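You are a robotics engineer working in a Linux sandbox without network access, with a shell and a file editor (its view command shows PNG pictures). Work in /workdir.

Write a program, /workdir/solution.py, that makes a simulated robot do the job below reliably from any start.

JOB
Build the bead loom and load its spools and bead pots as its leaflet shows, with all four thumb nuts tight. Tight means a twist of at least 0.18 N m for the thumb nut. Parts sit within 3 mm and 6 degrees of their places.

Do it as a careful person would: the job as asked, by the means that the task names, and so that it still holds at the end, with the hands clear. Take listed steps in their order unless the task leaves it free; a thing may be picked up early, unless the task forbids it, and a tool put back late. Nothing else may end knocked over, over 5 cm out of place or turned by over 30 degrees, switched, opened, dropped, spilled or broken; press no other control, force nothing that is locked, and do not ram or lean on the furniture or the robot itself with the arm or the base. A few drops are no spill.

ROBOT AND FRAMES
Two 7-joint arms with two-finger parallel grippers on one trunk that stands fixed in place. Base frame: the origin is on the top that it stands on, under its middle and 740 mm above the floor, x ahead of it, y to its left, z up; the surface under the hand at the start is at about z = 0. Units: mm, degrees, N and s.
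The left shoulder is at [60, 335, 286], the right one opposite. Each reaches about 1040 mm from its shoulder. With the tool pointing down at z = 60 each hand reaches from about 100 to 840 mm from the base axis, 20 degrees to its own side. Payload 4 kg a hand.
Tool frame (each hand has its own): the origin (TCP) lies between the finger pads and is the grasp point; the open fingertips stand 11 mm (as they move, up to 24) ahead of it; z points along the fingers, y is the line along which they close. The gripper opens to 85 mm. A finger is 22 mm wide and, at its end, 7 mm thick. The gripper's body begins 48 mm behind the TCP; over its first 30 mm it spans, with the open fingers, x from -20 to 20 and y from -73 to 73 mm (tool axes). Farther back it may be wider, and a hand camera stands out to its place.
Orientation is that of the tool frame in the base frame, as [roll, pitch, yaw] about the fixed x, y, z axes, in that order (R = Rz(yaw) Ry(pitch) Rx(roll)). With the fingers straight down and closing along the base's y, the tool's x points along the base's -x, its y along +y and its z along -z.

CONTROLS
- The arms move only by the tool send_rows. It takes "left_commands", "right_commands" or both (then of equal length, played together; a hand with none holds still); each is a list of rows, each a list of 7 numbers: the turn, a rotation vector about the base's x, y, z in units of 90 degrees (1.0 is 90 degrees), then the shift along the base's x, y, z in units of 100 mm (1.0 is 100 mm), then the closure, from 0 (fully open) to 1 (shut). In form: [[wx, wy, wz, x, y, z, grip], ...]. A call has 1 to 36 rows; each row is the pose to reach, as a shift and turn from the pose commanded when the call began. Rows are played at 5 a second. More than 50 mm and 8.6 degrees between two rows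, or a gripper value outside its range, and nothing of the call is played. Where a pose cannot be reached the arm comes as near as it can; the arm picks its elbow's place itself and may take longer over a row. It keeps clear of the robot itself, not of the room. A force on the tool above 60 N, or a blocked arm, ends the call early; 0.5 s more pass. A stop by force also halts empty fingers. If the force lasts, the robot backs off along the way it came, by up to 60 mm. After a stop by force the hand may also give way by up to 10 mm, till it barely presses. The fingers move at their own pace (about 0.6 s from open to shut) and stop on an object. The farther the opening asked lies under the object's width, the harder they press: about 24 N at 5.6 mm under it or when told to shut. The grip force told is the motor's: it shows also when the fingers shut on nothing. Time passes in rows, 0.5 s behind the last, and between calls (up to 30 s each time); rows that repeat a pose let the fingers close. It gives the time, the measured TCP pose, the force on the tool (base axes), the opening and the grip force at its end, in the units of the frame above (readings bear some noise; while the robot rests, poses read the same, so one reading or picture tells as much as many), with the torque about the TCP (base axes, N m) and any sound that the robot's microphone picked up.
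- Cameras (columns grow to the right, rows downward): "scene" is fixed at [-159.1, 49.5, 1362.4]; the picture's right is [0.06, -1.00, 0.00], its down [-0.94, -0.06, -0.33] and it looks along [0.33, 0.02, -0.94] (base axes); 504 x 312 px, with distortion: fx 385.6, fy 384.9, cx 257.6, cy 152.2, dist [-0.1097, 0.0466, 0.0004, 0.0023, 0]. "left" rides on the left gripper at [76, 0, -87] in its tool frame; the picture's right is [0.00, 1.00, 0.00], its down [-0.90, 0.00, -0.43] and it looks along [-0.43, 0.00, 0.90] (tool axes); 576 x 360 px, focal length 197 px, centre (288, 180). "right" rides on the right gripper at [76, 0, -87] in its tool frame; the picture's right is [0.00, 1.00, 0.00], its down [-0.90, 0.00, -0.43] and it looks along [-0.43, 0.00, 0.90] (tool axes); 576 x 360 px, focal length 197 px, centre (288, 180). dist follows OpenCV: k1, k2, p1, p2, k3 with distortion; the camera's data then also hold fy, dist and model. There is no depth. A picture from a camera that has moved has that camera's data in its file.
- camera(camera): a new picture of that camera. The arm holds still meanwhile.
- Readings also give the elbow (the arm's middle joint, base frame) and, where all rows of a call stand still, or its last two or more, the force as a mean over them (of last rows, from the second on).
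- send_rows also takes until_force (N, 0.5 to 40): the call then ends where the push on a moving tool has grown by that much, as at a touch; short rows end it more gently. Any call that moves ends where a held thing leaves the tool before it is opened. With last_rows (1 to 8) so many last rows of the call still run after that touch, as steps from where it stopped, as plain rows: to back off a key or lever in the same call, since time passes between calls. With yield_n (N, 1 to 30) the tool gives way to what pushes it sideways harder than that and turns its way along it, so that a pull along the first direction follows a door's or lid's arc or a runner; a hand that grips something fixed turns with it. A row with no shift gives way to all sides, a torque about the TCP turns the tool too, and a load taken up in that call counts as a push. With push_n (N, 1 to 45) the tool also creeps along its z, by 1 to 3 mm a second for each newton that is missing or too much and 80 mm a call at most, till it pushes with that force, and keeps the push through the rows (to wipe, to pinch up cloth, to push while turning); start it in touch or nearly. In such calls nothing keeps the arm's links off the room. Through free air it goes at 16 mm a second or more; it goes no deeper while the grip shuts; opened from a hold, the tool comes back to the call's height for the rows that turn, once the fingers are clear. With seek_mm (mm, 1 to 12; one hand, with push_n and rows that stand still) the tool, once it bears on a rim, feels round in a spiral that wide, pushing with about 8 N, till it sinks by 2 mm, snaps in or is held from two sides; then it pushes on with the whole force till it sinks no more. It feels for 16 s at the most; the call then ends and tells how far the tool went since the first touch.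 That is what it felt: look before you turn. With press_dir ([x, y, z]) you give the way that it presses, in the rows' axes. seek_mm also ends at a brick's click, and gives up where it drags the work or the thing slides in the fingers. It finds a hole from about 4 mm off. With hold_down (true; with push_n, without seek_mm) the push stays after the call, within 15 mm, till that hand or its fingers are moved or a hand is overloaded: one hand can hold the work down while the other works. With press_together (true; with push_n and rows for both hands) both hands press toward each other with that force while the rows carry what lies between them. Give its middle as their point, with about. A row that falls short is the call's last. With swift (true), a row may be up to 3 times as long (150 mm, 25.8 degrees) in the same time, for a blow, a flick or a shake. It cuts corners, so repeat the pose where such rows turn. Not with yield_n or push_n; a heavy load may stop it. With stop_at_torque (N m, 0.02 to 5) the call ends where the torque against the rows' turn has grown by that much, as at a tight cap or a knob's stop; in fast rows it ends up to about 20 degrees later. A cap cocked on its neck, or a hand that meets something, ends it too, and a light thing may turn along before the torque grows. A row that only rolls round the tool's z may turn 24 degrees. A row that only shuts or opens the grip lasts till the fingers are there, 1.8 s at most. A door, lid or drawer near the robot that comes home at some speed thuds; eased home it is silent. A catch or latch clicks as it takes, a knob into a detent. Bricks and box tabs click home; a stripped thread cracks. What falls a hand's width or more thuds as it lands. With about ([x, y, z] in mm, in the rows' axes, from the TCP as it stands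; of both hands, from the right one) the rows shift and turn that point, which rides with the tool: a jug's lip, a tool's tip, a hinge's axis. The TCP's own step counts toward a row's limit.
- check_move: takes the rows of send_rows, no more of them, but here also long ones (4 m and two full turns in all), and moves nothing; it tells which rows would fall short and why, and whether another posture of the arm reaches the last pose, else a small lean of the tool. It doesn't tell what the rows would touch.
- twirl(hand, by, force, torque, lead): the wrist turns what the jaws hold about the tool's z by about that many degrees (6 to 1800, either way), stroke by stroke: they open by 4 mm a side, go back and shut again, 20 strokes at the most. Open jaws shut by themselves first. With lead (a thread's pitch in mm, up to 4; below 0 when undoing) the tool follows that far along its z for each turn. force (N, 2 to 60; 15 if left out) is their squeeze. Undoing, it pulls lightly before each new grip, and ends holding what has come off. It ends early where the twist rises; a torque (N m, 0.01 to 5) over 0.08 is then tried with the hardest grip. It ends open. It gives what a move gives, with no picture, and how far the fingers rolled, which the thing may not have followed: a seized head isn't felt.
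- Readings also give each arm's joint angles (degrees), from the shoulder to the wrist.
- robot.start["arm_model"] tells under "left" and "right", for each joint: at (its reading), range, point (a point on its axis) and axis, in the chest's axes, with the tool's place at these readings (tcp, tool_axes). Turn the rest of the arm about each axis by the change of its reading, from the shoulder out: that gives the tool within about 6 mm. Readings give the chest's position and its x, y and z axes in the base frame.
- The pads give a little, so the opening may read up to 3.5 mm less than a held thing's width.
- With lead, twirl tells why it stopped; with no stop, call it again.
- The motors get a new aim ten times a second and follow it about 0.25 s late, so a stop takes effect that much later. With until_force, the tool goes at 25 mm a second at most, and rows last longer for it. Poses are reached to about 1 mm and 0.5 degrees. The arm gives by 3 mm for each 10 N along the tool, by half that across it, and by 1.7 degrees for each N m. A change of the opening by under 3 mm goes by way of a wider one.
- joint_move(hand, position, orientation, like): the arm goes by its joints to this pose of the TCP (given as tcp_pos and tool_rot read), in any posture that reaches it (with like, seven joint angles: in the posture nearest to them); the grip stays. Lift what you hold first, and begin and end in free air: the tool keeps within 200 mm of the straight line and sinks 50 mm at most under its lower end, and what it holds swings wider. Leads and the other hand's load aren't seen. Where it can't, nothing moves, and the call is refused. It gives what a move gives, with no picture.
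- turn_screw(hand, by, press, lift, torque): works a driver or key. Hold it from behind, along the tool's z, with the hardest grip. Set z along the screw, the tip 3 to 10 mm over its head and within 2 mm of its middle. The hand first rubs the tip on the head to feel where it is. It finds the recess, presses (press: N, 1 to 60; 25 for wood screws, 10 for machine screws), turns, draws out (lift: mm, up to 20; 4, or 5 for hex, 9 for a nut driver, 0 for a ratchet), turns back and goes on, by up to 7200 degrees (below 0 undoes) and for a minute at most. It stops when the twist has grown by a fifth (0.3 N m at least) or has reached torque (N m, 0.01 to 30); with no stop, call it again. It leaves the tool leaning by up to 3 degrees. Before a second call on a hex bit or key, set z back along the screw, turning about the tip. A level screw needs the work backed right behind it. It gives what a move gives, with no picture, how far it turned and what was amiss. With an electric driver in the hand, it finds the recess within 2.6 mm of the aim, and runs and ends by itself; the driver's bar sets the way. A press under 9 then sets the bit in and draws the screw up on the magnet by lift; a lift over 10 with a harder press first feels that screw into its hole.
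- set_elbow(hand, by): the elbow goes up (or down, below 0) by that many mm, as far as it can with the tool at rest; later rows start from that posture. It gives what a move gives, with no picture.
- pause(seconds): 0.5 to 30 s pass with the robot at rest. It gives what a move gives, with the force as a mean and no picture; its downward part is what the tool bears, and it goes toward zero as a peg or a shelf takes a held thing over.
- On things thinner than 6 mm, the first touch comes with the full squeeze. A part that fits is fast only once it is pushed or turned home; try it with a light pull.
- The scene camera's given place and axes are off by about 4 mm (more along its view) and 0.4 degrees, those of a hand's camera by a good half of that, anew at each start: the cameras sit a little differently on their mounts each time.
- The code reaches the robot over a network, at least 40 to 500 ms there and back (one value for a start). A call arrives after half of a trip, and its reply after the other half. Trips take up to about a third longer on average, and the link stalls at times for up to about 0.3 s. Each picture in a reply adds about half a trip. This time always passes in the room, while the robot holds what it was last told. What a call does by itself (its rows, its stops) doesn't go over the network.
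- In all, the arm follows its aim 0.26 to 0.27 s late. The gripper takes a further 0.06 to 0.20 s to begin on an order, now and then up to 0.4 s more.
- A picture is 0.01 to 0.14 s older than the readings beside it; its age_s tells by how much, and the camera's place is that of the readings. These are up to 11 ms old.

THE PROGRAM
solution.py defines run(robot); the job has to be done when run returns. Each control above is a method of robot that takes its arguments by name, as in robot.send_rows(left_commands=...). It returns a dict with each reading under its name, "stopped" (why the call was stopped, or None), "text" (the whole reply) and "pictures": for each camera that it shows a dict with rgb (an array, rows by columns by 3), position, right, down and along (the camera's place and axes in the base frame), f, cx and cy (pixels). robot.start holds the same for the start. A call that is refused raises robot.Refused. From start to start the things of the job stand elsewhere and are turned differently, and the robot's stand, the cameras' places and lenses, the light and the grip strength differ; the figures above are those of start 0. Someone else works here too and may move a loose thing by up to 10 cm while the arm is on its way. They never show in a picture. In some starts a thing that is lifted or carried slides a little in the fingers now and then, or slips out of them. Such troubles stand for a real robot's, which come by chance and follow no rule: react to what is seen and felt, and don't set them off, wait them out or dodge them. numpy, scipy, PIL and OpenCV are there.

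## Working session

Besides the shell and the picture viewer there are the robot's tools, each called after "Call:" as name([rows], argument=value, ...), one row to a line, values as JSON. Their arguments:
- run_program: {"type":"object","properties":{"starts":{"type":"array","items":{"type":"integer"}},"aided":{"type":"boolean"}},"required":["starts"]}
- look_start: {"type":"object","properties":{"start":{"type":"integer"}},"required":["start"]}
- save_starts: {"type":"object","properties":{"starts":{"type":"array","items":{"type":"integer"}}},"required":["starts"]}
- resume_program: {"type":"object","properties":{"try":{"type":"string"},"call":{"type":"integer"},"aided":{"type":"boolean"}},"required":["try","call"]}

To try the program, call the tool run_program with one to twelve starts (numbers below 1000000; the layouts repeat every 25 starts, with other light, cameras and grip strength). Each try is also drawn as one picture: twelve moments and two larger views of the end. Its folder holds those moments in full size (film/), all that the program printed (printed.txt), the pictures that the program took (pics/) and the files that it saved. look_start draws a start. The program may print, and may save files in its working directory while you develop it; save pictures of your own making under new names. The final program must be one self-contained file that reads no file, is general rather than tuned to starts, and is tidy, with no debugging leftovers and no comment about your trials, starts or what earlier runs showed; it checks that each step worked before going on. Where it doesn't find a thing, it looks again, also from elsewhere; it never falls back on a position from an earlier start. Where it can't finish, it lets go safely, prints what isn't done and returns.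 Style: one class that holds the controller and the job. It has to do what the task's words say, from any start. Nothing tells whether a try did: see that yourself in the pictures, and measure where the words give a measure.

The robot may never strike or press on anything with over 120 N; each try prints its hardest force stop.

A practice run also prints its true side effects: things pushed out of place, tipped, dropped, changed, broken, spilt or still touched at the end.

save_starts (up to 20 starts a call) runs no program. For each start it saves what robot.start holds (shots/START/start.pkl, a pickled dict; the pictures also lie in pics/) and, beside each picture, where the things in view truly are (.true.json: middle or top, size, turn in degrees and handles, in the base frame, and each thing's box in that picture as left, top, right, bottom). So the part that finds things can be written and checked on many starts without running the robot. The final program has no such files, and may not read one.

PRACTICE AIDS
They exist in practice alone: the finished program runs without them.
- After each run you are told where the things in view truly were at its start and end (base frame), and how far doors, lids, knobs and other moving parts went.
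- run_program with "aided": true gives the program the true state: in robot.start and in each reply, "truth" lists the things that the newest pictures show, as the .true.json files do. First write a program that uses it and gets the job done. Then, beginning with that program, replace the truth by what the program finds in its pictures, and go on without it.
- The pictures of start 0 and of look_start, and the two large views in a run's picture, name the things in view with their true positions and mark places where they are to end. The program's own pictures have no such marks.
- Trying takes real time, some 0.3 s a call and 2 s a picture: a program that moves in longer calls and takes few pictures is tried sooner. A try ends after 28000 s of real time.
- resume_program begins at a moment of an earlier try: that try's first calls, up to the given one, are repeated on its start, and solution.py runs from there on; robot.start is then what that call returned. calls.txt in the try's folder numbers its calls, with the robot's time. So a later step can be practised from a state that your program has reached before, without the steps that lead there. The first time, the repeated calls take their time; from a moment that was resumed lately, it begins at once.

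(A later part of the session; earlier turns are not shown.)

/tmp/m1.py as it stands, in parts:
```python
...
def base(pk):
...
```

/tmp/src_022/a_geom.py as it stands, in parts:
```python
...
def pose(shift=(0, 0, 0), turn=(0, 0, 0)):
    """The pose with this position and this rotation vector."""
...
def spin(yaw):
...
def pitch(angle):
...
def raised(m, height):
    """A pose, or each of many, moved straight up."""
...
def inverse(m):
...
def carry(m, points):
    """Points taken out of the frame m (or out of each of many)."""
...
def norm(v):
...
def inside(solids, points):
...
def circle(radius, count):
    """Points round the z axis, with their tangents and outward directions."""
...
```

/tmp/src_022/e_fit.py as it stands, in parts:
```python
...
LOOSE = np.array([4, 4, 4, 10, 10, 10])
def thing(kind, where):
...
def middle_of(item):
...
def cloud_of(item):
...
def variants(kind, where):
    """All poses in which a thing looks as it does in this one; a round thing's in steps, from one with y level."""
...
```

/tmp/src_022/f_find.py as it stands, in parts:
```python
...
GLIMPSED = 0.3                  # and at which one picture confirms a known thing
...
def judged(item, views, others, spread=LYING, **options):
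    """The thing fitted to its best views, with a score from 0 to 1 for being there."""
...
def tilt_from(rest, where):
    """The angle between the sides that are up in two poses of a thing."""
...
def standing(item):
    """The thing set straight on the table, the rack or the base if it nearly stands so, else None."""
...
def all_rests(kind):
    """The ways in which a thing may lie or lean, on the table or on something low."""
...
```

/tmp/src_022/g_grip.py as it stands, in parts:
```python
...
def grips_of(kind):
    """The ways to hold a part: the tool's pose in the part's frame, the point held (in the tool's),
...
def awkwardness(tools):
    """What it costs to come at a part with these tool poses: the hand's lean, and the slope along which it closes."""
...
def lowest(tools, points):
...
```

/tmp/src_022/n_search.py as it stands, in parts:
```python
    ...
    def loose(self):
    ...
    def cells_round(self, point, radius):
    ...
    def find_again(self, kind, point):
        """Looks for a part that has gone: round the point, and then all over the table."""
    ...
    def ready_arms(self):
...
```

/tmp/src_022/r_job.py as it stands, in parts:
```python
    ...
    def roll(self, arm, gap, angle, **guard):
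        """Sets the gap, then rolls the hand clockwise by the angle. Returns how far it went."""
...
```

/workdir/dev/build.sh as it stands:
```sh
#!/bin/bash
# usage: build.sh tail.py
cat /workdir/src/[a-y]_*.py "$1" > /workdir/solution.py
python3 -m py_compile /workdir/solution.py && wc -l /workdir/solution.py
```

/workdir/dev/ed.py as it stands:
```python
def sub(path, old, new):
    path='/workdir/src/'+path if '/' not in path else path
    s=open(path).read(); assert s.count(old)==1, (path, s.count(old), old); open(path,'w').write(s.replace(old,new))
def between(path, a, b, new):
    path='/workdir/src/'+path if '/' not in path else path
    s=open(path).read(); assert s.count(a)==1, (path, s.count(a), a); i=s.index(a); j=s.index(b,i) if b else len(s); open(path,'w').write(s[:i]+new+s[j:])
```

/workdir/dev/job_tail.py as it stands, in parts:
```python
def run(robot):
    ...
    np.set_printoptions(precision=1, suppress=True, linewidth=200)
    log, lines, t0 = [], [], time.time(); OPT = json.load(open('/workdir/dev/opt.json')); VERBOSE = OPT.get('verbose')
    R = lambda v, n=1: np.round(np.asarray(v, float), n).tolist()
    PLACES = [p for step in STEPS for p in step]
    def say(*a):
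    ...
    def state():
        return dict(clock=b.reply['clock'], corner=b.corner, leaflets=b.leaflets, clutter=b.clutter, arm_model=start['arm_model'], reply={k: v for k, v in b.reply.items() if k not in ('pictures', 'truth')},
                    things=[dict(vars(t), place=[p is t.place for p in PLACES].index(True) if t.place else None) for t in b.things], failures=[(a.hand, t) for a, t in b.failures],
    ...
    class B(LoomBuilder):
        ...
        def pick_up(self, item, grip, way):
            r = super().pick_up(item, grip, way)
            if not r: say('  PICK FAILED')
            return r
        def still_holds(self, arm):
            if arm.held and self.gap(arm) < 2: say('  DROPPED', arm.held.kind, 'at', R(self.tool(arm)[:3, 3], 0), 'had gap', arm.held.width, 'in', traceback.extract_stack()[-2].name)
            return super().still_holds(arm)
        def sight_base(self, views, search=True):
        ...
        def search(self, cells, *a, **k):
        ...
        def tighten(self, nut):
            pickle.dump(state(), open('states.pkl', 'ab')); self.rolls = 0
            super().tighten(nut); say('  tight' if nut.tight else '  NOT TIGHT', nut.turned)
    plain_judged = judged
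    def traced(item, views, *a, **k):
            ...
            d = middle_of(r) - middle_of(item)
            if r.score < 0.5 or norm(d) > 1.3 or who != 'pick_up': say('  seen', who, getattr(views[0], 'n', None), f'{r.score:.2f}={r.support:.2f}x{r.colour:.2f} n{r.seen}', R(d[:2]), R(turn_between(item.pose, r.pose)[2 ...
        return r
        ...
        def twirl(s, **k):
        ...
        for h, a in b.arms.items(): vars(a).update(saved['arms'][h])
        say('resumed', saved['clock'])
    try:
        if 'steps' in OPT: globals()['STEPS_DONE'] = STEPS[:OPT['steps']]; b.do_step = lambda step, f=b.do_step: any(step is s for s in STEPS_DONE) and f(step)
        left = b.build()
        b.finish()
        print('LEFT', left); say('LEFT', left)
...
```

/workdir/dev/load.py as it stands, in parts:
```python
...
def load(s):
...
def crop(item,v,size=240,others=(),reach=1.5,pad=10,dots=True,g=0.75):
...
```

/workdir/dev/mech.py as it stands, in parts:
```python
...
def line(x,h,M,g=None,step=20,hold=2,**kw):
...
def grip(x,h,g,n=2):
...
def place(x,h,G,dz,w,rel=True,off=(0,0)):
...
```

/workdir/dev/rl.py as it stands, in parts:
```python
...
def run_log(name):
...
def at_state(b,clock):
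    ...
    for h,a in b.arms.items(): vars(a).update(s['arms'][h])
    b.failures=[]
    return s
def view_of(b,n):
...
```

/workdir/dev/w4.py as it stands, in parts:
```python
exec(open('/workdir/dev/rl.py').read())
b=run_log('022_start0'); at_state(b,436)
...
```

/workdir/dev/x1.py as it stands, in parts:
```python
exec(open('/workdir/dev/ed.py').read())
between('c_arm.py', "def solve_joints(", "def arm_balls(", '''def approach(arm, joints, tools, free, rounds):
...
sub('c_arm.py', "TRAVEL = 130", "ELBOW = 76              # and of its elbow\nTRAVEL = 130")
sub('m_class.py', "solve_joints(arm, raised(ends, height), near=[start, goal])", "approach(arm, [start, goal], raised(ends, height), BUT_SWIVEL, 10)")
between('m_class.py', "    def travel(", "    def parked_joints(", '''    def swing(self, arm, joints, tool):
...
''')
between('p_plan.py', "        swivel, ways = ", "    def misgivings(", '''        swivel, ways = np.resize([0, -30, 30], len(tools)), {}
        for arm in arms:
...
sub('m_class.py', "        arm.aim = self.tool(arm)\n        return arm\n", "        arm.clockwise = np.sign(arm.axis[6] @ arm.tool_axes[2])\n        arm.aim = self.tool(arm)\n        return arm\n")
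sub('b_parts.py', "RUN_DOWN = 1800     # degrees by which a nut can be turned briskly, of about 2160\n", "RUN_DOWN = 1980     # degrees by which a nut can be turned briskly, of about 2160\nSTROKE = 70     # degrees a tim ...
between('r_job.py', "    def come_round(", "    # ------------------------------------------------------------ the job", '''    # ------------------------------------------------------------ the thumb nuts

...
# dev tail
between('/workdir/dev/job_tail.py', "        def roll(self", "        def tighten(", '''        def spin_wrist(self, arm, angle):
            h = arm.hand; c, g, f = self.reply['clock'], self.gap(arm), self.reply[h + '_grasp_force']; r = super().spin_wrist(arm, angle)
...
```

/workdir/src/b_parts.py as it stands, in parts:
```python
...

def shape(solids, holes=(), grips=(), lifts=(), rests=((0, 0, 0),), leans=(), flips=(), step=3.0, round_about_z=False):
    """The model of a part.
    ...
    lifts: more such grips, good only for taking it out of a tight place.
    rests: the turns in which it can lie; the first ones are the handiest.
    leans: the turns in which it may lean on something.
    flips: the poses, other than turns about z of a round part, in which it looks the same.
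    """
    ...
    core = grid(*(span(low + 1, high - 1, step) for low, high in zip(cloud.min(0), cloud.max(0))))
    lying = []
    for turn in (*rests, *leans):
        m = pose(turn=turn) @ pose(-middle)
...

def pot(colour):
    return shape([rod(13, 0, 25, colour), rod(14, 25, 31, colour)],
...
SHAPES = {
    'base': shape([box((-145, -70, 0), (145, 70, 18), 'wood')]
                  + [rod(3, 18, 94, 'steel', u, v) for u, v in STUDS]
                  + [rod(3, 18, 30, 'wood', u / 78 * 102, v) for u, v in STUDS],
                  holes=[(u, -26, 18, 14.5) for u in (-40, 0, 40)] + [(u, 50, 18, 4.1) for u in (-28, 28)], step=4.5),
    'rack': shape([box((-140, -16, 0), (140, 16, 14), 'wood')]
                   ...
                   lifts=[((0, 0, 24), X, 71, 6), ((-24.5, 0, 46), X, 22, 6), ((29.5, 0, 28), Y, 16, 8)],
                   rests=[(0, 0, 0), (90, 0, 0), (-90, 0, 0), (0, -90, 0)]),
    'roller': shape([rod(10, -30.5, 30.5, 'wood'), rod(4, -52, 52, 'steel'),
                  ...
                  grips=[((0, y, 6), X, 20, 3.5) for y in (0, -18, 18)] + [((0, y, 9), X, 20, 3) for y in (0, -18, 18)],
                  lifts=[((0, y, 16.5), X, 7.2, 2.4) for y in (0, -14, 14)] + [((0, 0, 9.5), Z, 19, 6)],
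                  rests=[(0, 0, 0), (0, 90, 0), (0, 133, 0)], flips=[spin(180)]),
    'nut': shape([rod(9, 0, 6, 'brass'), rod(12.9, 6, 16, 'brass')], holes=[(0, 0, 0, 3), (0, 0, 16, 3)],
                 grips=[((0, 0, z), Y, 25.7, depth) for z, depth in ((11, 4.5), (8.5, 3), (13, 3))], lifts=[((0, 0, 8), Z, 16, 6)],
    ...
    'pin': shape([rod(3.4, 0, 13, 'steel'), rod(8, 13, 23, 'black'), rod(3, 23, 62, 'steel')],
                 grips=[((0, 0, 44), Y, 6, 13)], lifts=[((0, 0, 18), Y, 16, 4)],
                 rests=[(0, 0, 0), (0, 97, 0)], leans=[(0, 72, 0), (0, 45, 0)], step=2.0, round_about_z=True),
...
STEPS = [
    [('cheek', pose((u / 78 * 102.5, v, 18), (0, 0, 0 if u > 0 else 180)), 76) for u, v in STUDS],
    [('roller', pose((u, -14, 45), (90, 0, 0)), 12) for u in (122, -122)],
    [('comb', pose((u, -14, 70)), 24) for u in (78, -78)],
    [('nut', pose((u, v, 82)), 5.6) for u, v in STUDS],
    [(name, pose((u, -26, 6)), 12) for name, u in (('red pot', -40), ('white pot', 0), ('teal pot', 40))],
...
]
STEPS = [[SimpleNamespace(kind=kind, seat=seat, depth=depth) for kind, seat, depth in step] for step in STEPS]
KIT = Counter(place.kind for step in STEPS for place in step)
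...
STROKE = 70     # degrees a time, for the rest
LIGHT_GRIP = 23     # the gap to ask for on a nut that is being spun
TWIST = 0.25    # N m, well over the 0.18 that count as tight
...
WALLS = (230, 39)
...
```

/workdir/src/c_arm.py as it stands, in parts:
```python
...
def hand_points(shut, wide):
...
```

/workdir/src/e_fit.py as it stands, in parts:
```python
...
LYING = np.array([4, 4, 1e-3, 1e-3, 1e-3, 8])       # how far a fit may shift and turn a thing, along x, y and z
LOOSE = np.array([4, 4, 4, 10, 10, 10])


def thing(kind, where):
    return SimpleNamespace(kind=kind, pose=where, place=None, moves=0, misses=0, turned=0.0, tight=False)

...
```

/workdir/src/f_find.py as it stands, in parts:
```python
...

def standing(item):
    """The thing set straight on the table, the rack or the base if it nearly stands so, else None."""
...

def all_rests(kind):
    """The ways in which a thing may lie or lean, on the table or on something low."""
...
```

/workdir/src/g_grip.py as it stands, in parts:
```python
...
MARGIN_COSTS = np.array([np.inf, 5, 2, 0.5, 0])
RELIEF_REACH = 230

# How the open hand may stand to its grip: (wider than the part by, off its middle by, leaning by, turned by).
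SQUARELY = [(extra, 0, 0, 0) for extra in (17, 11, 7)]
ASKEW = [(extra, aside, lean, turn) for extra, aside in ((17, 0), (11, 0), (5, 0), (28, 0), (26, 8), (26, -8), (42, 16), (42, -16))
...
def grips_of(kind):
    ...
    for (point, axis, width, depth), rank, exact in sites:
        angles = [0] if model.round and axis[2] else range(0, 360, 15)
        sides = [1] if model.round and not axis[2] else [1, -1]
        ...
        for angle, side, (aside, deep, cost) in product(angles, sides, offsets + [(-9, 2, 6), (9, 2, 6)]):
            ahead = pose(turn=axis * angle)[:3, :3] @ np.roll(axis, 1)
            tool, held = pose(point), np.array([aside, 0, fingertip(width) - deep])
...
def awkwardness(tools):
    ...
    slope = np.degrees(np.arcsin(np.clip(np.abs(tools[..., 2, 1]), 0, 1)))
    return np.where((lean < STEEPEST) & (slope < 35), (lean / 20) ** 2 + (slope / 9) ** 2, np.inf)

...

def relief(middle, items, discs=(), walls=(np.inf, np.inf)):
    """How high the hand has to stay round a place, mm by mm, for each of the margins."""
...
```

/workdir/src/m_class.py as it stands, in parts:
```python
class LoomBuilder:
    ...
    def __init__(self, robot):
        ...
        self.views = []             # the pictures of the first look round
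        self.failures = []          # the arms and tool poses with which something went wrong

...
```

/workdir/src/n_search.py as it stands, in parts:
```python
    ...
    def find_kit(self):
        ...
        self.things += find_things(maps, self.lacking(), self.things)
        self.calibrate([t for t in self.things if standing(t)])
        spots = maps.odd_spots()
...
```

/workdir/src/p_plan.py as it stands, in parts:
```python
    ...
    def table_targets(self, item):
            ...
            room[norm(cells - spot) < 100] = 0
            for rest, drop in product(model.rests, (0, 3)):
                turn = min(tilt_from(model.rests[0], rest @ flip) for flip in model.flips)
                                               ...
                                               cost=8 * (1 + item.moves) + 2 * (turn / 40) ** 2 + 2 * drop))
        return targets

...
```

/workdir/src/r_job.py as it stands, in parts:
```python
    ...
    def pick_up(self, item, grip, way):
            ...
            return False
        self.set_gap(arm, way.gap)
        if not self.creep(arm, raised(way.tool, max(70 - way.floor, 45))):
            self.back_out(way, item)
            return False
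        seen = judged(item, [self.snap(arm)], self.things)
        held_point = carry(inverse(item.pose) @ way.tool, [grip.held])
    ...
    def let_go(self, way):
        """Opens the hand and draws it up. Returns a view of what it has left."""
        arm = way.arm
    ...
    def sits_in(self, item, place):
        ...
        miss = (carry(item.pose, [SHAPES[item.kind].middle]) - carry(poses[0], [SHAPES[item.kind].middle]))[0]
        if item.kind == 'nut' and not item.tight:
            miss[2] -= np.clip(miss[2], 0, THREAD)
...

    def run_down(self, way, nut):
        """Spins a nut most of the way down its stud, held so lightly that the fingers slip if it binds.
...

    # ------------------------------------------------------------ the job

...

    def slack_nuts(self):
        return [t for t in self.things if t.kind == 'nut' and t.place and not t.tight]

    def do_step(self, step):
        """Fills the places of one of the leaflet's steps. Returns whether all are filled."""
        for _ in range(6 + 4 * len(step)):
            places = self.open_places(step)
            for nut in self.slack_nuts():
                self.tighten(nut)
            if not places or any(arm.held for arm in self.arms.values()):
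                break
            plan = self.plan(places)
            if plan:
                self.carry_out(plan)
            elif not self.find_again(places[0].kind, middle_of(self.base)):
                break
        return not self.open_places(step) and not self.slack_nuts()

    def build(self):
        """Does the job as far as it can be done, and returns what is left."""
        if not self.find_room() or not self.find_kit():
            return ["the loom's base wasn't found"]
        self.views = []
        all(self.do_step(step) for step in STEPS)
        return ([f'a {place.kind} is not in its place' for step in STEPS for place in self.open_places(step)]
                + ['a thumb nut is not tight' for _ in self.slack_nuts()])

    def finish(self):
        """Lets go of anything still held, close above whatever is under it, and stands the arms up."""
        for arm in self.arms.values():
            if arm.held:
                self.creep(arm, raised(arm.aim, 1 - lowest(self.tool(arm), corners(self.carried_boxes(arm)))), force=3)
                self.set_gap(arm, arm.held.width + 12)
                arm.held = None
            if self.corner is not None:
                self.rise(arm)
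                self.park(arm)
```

```bash
cd /workdir; cat > dev/x2.py <<'EOF'
exec(open('/workdir/dev/ed.py').read())
# ---- parts
sub('b_parts.py', "leans=(), flips=()", "leans=(), tips=(), flips=()")
sub('b_parts.py', "    flips: the poses,", "    tips: the turns from which it falls upright when it is let go.\n    flips: the poses,")
sub('b_parts.py', "the first ones are the handiest", "the first one is upright")
between('b_parts.py', "    lying = []\n", "def pot(", '''
    def laid(turns):
        poses = [pose(turn=turn) @ pose(-middle) for turn in turns]
        return [raised(m, -carry(m, cloud)[:, 2].min()) for m in poses]

    return SimpleNamespace(solids=solids, holes=holes, grips=grips, lifts=lifts, edge_points=points, edge_along=along,
                           cloud=cloud, core=core[inside(solids, core)], middle=middle,
                           radius=norm(cloud - middle).max(), step=step, rests=laid(rests), leans=laid(leans), tips=laid(tips),
                           flips=[np.eye(4), *flips], round=round_about_z)


''')
sub('b_parts.py', "rests=[(0, 0, 0), (90, 0, 0), (-90, 0, 0), (0, -90, 0)]),", "rests=[(0, 0, 0), (90, 0, 0), (-90, 0, 0), (0, -90, 0), (0, 90, 0), (0, 160.9, 0)]),")
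sub('b_parts.py', '''for y in (0, -14, 14)] + [((0, 0, 9.5), Z, 19, 6)],
                  rests=[(0, 0, 0), (0, 90, 0), (0, 133, 0)], flips=[spin(180)]),''', '''for y in (0, -14, 14)]
                  + [((0, 0, 9.5), Z, 19, 6), ((-0.25, 0, 6.25), pitch(-133)[:3, 0], 23, 6)],
                  rests=[(0, 0, 0), (0, 90, 0), (0, 133, 0)], tips=[(0, 42, 0)], flips=[spin(180)]),''')
sub('b_parts.py', "grips=[((0, 0, 44), Y, 6, 13)], lifts=[((0, 0, 18), Y, 16, 4)],", "grips=[((0, 0, 44), Y, 6, 13), ((0, 0, 21.5), Y, 16, 4)], lifts=[((0, 0, 18), Y, 16, 4)],")
sub('b_parts.py', "STEPS = [[SimpleNamespace(kind=kind, seat=seat, depth=depth) for kind, seat, depth in step] for step in STEPS]",
    "STEPS = [[SimpleNamespace(kind=kind, seat=seat, depth=depth, number=number)\n          for number, (kind, seat, depth) in enumerate(step)] for step in STEPS]")
sub('b_parts.py', "LIGHT_GRIP = 23 ", "LIGHT_GRIP = 22 ")
sub('e_fit.py', ", moves=0, misses=0, turned=0.0, tight=False)", ", moves=0, misses=0)")
sub('e_fit.py', "LOOSE = np.array([4, 4, 4, 10, 10, 10])\n", "LEVEL = np.array([4, 4, 4, 1e-3, 1e-3, 8])\nLOOSE = np.array([4, 4, 4, 10, 10, 10])\n")
# ---- grips
sub('g_grip.py', "[0] if model.round and axis[2] else range(0, 360, 15)", "[0] if model.round and axis[2] else range(0, 360, 15)")
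sub('g_grip.py', "@ np.roll(axis, 1)", "@ (X if axis[1] else Y)")
sub('g_grip.py', "(slope < 35)", "(slope < 50)")
sub('g_grip.py', "RELIEF_REACH = 230\n", "RELIEF_REACH = 230\nSTAGING = 8                             # the cost of setting a part down and taking it anew\nDROPS = (0, 3, 8)                       # how high over the table it may be let go\n")
sub('g_grip.py', "def relief(", '''@cache
def layings(kind):
    """The poses in which a part may be let go over the table, each with about what it costs to get it upright from there."""
    model, grips = SHAPES[kind], grips_of(kind)

    def handiness(where):
        tools = variants(kind, where)[:, None] @ np.array([grip.tool for grip in grips])
        floors = [lowest(tools[:, k], hand_points(grip.width, grip.width + 7)) for k, grip in enumerate(grips)]
        return np.where(np.transpose(floors) > 2, awkwardness(tools), np.inf).min(0)

    ends = [*enumerate(model.rests), *((0, tip) for tip in model.tips)]
    releases = [(end, raised(where, drop), 2 * drop) for (end, where), drop in product(ends, DROPS)]
    takes = np.array([handiness(rest) for rest in model.rests]) + [STAGING + grip.cost for grip in grips]
    moves = np.full((len(model.rests),) * 2, np.inf)
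    for end, where, cost in releases:
        moves[end] = np.minimum(moves[end], cost + (takes + handiness(where)).min(1))
    left = np.minimum(dijkstra(moves, indices=0), 300)
    return [(where, cost + left[end]) for end, where, cost in releases]


def relief(''')
between('p_plan.py', "            for rest, drop in product(", "        return targets", '''            for where, cost in layings(item.kind):
                alike = model.flips + [flip @ spin(180) for flip in model.flips if model.round and abs(where[2, 2]) < 0.99]
                poses = np.array([pose(spot, (0, 0, yaw)) @ where @ flip for yaw in range(0, 360, 15) for flip in alike])
                targets.append(SimpleNamespace(kind=item.kind, place=None, poses=poses, cost=STAGING * (1 + item.moves) + cost))
''')
# ---- resting
between('f_find.py', "def standing(", "def all_rests(", '''def resting(item):
    """The thing laid flat on the table, the rack or the base if it nearly lies so, else None."""
    model = SHAPES[item.kind]
    for rest, variant in product(model.rests, variants(item.kind, item.pose)):
        if tilt_from(rest, variant) < 11:
            turn = variant[:3, :3] @ rest[:3, :3].T
            where = spin(np.degrees(np.arctan2(turn[1, 0] - turn[0, 1], turn[0, 0] + turn[1, 1]))) @ rest
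            shift = middle_of(item) - carry(where, [model.middle])[0]
            for floor in (0, 14, 18):
                if abs(shift[2] - floor) < 3.5:
                    return thing(item.kind, pose((shift[0], shift[1], floor)) @ where)
    return None


def settled(item, views, others):
    """The thing fitted in the way that it lies: flat on something, or else leaning."""
    starts = [item]
    if SHAPES[item.kind].round and len(SHAPES[item.kind].flips) == 1:
        widest = max(SHAPES[item.kind].solids, key=lambda s: s.half[0] ** 2 * min(s.half[2], 10))
        starts.append(thing(item.kind, item.pose @ pose(2 * widest.centre, (0, 180, 0))))
    found = [judged(resting(item) or item, views, others)]
    for start in starts:
        leaning = judged(start, views, others, LOOSE)
        flat = resting(leaning)
        leaning.score -= (0.12 if flat else 0.04) + max(-1.5 - cloud_of(leaning)[:, 2].min(), 0) / 20
        found += [leaning, judged(flat, views, others)] if flat else [leaning]
    return max(found, key=lambda t: t.score)


''')
sub('n_search.py', "if standing(t)]", "if resting(t)]")
# ---- job
sub('m_class.py', "        self.failures = []  ", "        self.turned = Counter()     # for each stud, how far the fingers have turned its nut\n        self.tight = set()          # the studs whose nuts are tight\n        self.failures = []  ")
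sub('r_job.py', '''        self.set_gap(arm, way.gap)
        self.creep(arm, raised(arm.aim, 45), force=10)
''', '''        self.set_gap(arm, way.gap)
        if abs(arm.aim[2, 1]) > 0.3:
            self.creep(arm, arm.aim @ pose(-25 * Z))
        self.creep(arm, raised(arm.aim, 45), force=10)
''')
sub('r_job.py', '''        """Opens the hand and draws it up. Returns a view of what it has left."""''', '''        """Opens the hand and draws it up, first out from under the part if it is there. Returns a view of what it has left."""''')
sub('r_job.py', "if item.kind == 'nut' and not item.tight:", "if item.kind == 'nut' and place.number not in self.tight:")
between('r_job.py', "    def run_down(", "    # ------------------------------------------------------------ the job", '''    def run_down(self, way, stud):
        """Spins a nut most of the way down its stud, held so lightly that the fingers slip if it binds.
        Returns whether all went well."""
        arm = way.arm
        while self.turned[stud] < RUN_DOWN:
            self.set_gap(arm, LIGHT_GRIP)
            angle = min(way.sweep, RUN_DOWN - self.turned[stud])
            self.turned[stud] += angle
            if self.gap(arm) < LIGHT_GRIP + 0.7 or not self.spin_wrist(arm, angle):
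                return False
            if abs(self.reply[arm.hand + '_wrist_torque'][2]) > TWIST / 2:
                self.turned[stud] = RUN_DOWN
            self.set_gap(arm, way.gap)
            if not self.spin_wrist(arm, -angle):
                return False
        return True

    def draw_tight(self, way, stud):
        """Turns a nut on in short strokes until the twist stays at what counts as tight. Returns whether it does."""
        arm, stops = way.arm, 0
        for _ in range(12):
            self.reply = self.robot.twirl(hand=arm.hand, by=STROKE, force=15, torque=TWIST)
            arm.aim, rolled, stopped = self.tool(arm), self.reply['fingers rolled'], self.reply['stopped'] or ''
            self.turned[stud] += rolled
            stops = stops + 1 if 'twist' in stopped else 0
            if stops > 1 and rolled < 30:
                return True
            arm.closure = float(1 - way.gap / 85)
            if (stopped and not stops) or not self.slide(arm, way.tool):
                break
            self.settle(arm, way.tool, 1.2)
        return False

    def tighten(self, nut):
        way, stud = self.come_round(nut), nut.place.number
        if way:
            if self.run_down(way, stud) and self.draw_tight(way, stud):
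                self.tight.add(stud)
            self.set_gap(way.arm, way.gap)
            self.creep(way.arm, raised(way.arm.aim, 20), force=10)
            self.rise(way.arm)
            nut.pose = self.base.pose @ raised(nut.place.seat, max(THREAD - self.turned[stud] / 340, 0))
        if stud not in self.tight:
            self.inspect([nut.place])

''')
between('r_job.py', "    def slack_nuts(", "    def build(", '''    def slack_nuts(self):
        return [t for t in self.things if t.kind == 'nut' and t.place and t.place.number not in self.tight]

    def inspect(self, places):
        """Looks at the parts in these places from several sides, and more closely at any that seems out of place.
        Returns whether all are in place."""
        items = [t for t in self.things if any(t.place is place for place in places)]
        tops = np.array([cloud_of(t)[np.argmax(cloud_of(t)[:, 2])] for t in items])
        views = self.look_over(tops, 3, self.ready_arms(), most=5)
        self.sight_base(views, search=False)
        for item in items:
            seen = judged(item, views, self.things, LEVEL)
            if seen.seen > 30 and not (seen.score > GLIMPSED and self.sits_in(seen, item.place)):
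                if item.kind == 'nut':
                    self.tight.discard(item.place.number)
                item.place = None
                self.search(self.cells_round(middle_of(item), 70))
        return not self.open_places(places) and not self.slack_nuts()

    def do_step(self, step):
        """Fills the places of one of the leaflet's steps. Returns whether all are filled, and the nuts on them tight."""
        for _ in range(8 + 5 * len(step)):
            places = self.open_places(step)
            if any(arm.held for arm in self.arms.values()):
                break
            if self.slack_nuts():
                self.tighten(self.slack_nuts()[0])
            elif not places:
                if self.inspect(step):
                    return True
            elif plan := self.plan(places):
                self.carry_out(plan)
            elif not any(self.find_again(kind, middle_of(self.base)) for kind in {place.kind for place in places}):
                break
        return False

''')
T='/workdir/dev/job_tail.py'
sub(T, "super().tighten(nut); say('  tight' if nut.tight else '  NOT TIGHT', nut.turned)", """n = nut.place.number
            if OPT.get('skip_nuts'): self.tight.add(n); return
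            super().tighten(nut); say('  tight' if n in self.tight else '  NOT TIGHT', self.turned[n])
        def inspect(self, places):
            if OPT.get('skip_nuts') and places[0].kind == 'nut': return True
            n = len(log); r = super().inspect(places); say('  INSPECT' if r else '  INSPECT FAILED', places[0].kind, f'views {n}-{len(log)-1}'); return r""")
sub(T, "reply={k: v for k, v in b.reply.items()", "turned=b.turned, tight=b.tight, reply={k: v for k, v in b.reply.items()")
sub(T, "        say('resumed'", "        b.turned = saved.get('turned', Counter({t.place.number: t.turned for t in b.things if t.kind == 'nut' and t.place})); b.tight = saved.get('tight', {t.place.number for t in b.things if t.kind == 'nut' and t.place and t.tight}) if 'tight' not in saved else saved['tight']\n        say('resumed'")
sub(T, "b.turned = saved.get('turned', Counter({t.place.number: t.turned for t in b.things if t.kind == 'nut' and t.place})); b.tight = saved.get('tight', {t.place.number for t in b.things if t.kind == 'nut' and t.place and t.tight}) if 'tight' not in saved else saved['tight']",
   "b.turned, b.tight = (saved['turned'], saved['tight']) if 'tight' in saved else (Counter({t.place.number: t.turned for t in b.things if t.kind == 'nut' and t.place}), {t.place.number for t in b.things if t.kind == 'nut' and t.place and t.tight})")
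sub(T, "            if not r: say('  PICK FAILED')\n", """            if not r: say('  PICK FAILED')
            elif item.kind.split()[-1] in drops:
                drops.remove(item.kind.split()[-1]); say('  TEST DROP'); self.set_gap(way.arm, min(self.gap(way.arm) + 14, 85)); self.set_gap(way.arm, 0); return self.still_holds(way.arm)
""")
sub(T, "VERBOSE = OPT.get('verbose')\n", "VERBOSE = OPT.get('verbose'); drops = list(OPT.get('drop', [])); globals().update(OPT.get('set', {}))\n")
sub(T, "n{r.seen}', R(d[:2]),", "n{r.seen}', R(d if who == 'inspect' else d[:2]),")
sub('/workdir/dev/rl.py', "    b.failures=[]\n", "    b.failures=[]; b.tight=s.get('tight') or {t.place.number for t in b.things if t.kind=='nut' and t.place and getattr(t,'tight',0)}\n")
EOF
python3 dev/x2.py; cat > dev/w5.py <<'EOF'
exec(open('/workdir/dev/load.py').read())
for k in ('cheek','roller','comb','nut','red pot','pin','blue spool'):
    t=time.time(); L=layings(k); print(k,len(grips_of(k)),[(round(tilt_from(SHAPES[k].rests[0],w)),round(c)) for w,c in L[::3]],round(time.time()-t,1))
EOF
python3 dev/w5.py
```

```text
cheek 1702 [(0, 0), (90, 23), (90, 23), (90, 19), (90, 18), (161, 34)] 0.9
roller 384 [(0, 0)] 0.3
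comb 1834 [(0, 0), (90, 61), (133, 300), (42, 0)] 1.0
nut 448 [(0, 0), (57, 13), (90, 19), (180, 46)] 0.4
red pot 208 [(0, 0), (88, 19), (180, 50)] 0.2
pin 374 [(0, 0), (97, 22)] 0.2
blue spool 208 [(0, 0), (90, 19)] 0.2
```

```bash
cd /workdir; cat > dev/x3.py <<'EOF'
exec(open('/workdir/dev/ed.py').read())
sub('b_parts.py', "tips=[(0, 42, 0)]", "tips=[(0, 42, 0), (0, 108, 0)]")
sub('b_parts.py', "the turns from which it falls upright when it is let go.", "the turns from which it falls into the nearest rest when it is let go.")
sub('g_grip.py', '''    ends = [*enumerate(model.rests), *((0, tip) for tip in model.tips)]
    releases = [(end, raised(where, drop), 2 * drop) for (end, where), drop in product(ends, DROPS)]
''', '''    releases = [(np.argmin([tilt_from(rest, where) for rest in model.rests]), raised(where, drop), 2 * drop)
                for where, drop in product(model.rests + model.tips, DROPS)]
''')
T='/workdir/dev/job_tail.py'
sub(T, "        left = b.build()\n", "        if OPT.get('go_on'): b.do_step = lambda step, f=b.do_step: f(step) or say('STEP FAILED', step[0].kind) or not any(a.held for a in b.arms.values())\n        left = b.build()\n")
EOF
python3 dev/x3.py; python3 dev/w5.py; cat > dev/w6.py <<'EOF'
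exec(open('/workdir/dev/rl.py').read())
tl=lambda T: np.degrees(np.arccos(min(1,-T[2,2])))
def play(b,step,n=6):
    o=[]
    for _ in range(n):
        places=b.open_places(step)
        if not places: return True,o
        t1=time.process_time(); p=b.plan(places); t1=time.process_time()-t1
        if p is None: o.append(f'NONE {t1:.0f}s'); return False,o
        k=p.item.kind; up=SHAPES[k].rests[0]; a=min(tilt_from(up,p.item.pose@f) for f in SHAPES[k].flips)
        p.item.pose=p.put.tool@inverse(p.grip.tool); p.item.moves+=1
        c=min(tilt_from(up,p.item.pose@f) for f in SHAPES[k].flips)
        o.append(f"{k} {a:.0f}>{'seat' if p.target.place else round(c)} {p.take.arm.hand[0]} c{p.cost:.0f}=g{p.grip.cost}+{p.take.cost:.0f}+{p.put.cost:.0f} t{tl(p.take.tool):.0f}/{tl(p.put.tool):.0f} {t1:.0f}s")
        if p.target.place: p.item.place=p.target.place
        else:
            rest,v=min(product(SHAPES[k].rests,variants(k,p.item.pose)),key=lambda rv:tilt_from(*rv)); turn=v[:3,:3]@rest[:3,:3].T
            p.item.pose=pose(middle_of(p.item)*(1,1,0),(0,0,np.degrees(np.arctan2(turn[1,0]-turn[0,1],turn[0,0]+turn[1,1]))))@rest
        p.take.arm.parked=False; b.other(p.take.arm).parked=True; b.reply=dict(b.reply); b.reply[p.take.arm.hand+'_joint angles']=p.put.joints
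    return not b.open_places(step),o
if __name__=='__main__':
  for name,clock,step in (('022_start4',460,0),('022_start7',1450,4),('022_start7',1766,5)):
    b=run_log(name); at_state(b,clock); print(name,*play(b,STEPS[step]),flush=True)
EOF
python3 dev/w6.py
```

```text
cheek 1702 [(0, 0), (90, 23), (90, 23), (90, 19), (90, 18), (161, 34)] 0.9
roller 384 [(0, 0)] 0.3
comb 1834 [(0, 0), (90, 61), (133, 93), (42, 0), (108, 61)] 1.3
nut 448 [(0, 0), (57, 13), (90, 19), (180, 46)] 0.4
red pot 208 [(0, 0), (88, 19), (180, 50)] 0.1
pin 374 [(0, 0), (97, 22)] 0.2
blue spool 208 [(0, 0), (90, 19)] 0.2
022_start4 True ['cheek 89>90 l c39=g5+3+0 t1/0 2s', 'cheek 90>0 l c39=g5+12+6 t45/45 1s', 'cheek 0>seat l c4=g1+1+3 t0/0 5s']
022_start7 True ['teal pot 90>0 r c32=g6+12+5 t47/45 4s', 'teal pot 0>seat l c3=g1+1+1 t15/15 2s']
022_start7 False ['pin 79>0 r c34=g7+9+10 t18/60 3s', 'pin 0>seat l c1=g0+1+1 t0/0 0s', 'NONE 5s']
```

```bash
cd /workdir; cat >> dev/rl.py <<'EOF'
def top_view(b,mid,r=150,s=3,extra=()):
    im=np.full((2*r*s,2*r*s,3),40,'u1'); P=np.vstack([np.c_[cloud_of(t),np.full(len(cloud_of(t)),i)] for i,t in enumerate(b.things+b.leaflets)])
    rng=np.random.default_rng(1); col=rng.integers(90,255,(len(b.things)+len(b.leaflets),3))
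    px=lambda p:(int((mid[1]-p[1]+r)*s),int((mid[0]-p[0]+r)*s))
    for x,y,z,rad in b.stand: cv2.circle(im,px((x,y)),int(rad*s),(90,90,90),1)
    for p in P[np.argsort(P[:,2])]: cv2.circle(im,px(p),2,(col[int(p[3])]*min(0.5+p[2]/100,1)).tolist(),-1)
    for p in extra: cv2.circle(im,px(p),1,(0,0,255),-1)
    w=b.corner+WALLS; cv2.line(im,px((w[0],-2000)),px((w[0],2000)),(255,255,255)); cv2.line(im,px((-2000,w[1])),px((2000,w[1])),(255,255,255))
    return im
EOF
cat > dev/w7.py <<'EOF'
exec(open('/workdir/dev/rl.py').read())
b=run_log('022_start7'); at_state(b,1766)
for t in b.loose(): print(t.kind,middle_of(t),t.pose[:3,2])
print([ (t['name'],t['centre']) for t in load(7).truth if 'pin' in t['name'] or 'strip' in t['name']])
pin=[t for t in b.loose() if t.kind=='pin'][-1]
ims=[top_view(b,middle_of(pin),80,3)]
for n in (129,133,136):
    v=view_of(b,n); ims.append(crop(pin,v,480,pad=90))
cv2.imwrite('v/a.png',np.vstack([np.hstack(ims[:2]),np.hstack(ims[2:])]))
EOF
python3 dev/w7.py
```

```text
blue spool [343.61  85.02  18.  ] [ 0. -0.  1.]
yellow spool [418.42 479.99  18.  ] [-0. -0.  1.]
pin [212.53 226.58  11.01] [0.96 0.18 0.2 ]
pin [226.56 470.81   6.56] [-0.02 -0.99 -0.15]
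[('spool pin', [214.0, 223.0, 13.0]), ('spool pin', [-11.0, 388.0, 31.0])]
```

View /workdir/v/a.png

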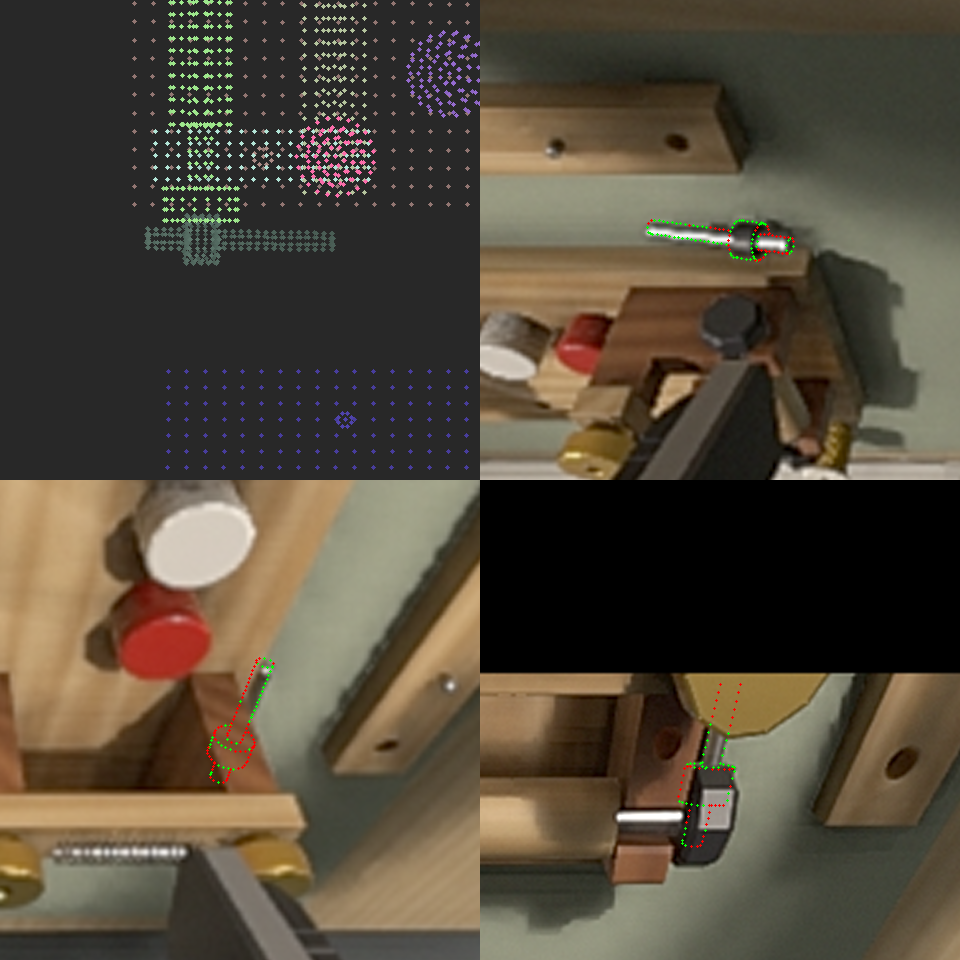

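```bash
cd /workdir; python3 - <<'EOF'
exec(open('/workdir/dev/ed.py').read())
sub('b_parts.py', "lifts=[((0, 0, 18), Y, 16, 4)],", "lifts=[((0, 0, 18), Y, 16, 4), ((0, 0, 31), Z, 62, 3)],")
EOF
echo '{"skip_nuts":1,"go_on":1,"drop":["cheek","roller","comb","nut","pot","pin","spool"]}' > dev/opt.json; bash dev/build.sh dev/job_tail.py; python3 -m pyflakes solution.py 2>/dev/null | head; python3 -c "
import ast;ast.parse(open('/workdir/solution.py').read())"
```

```text
2065 /workdir/solution.py
```

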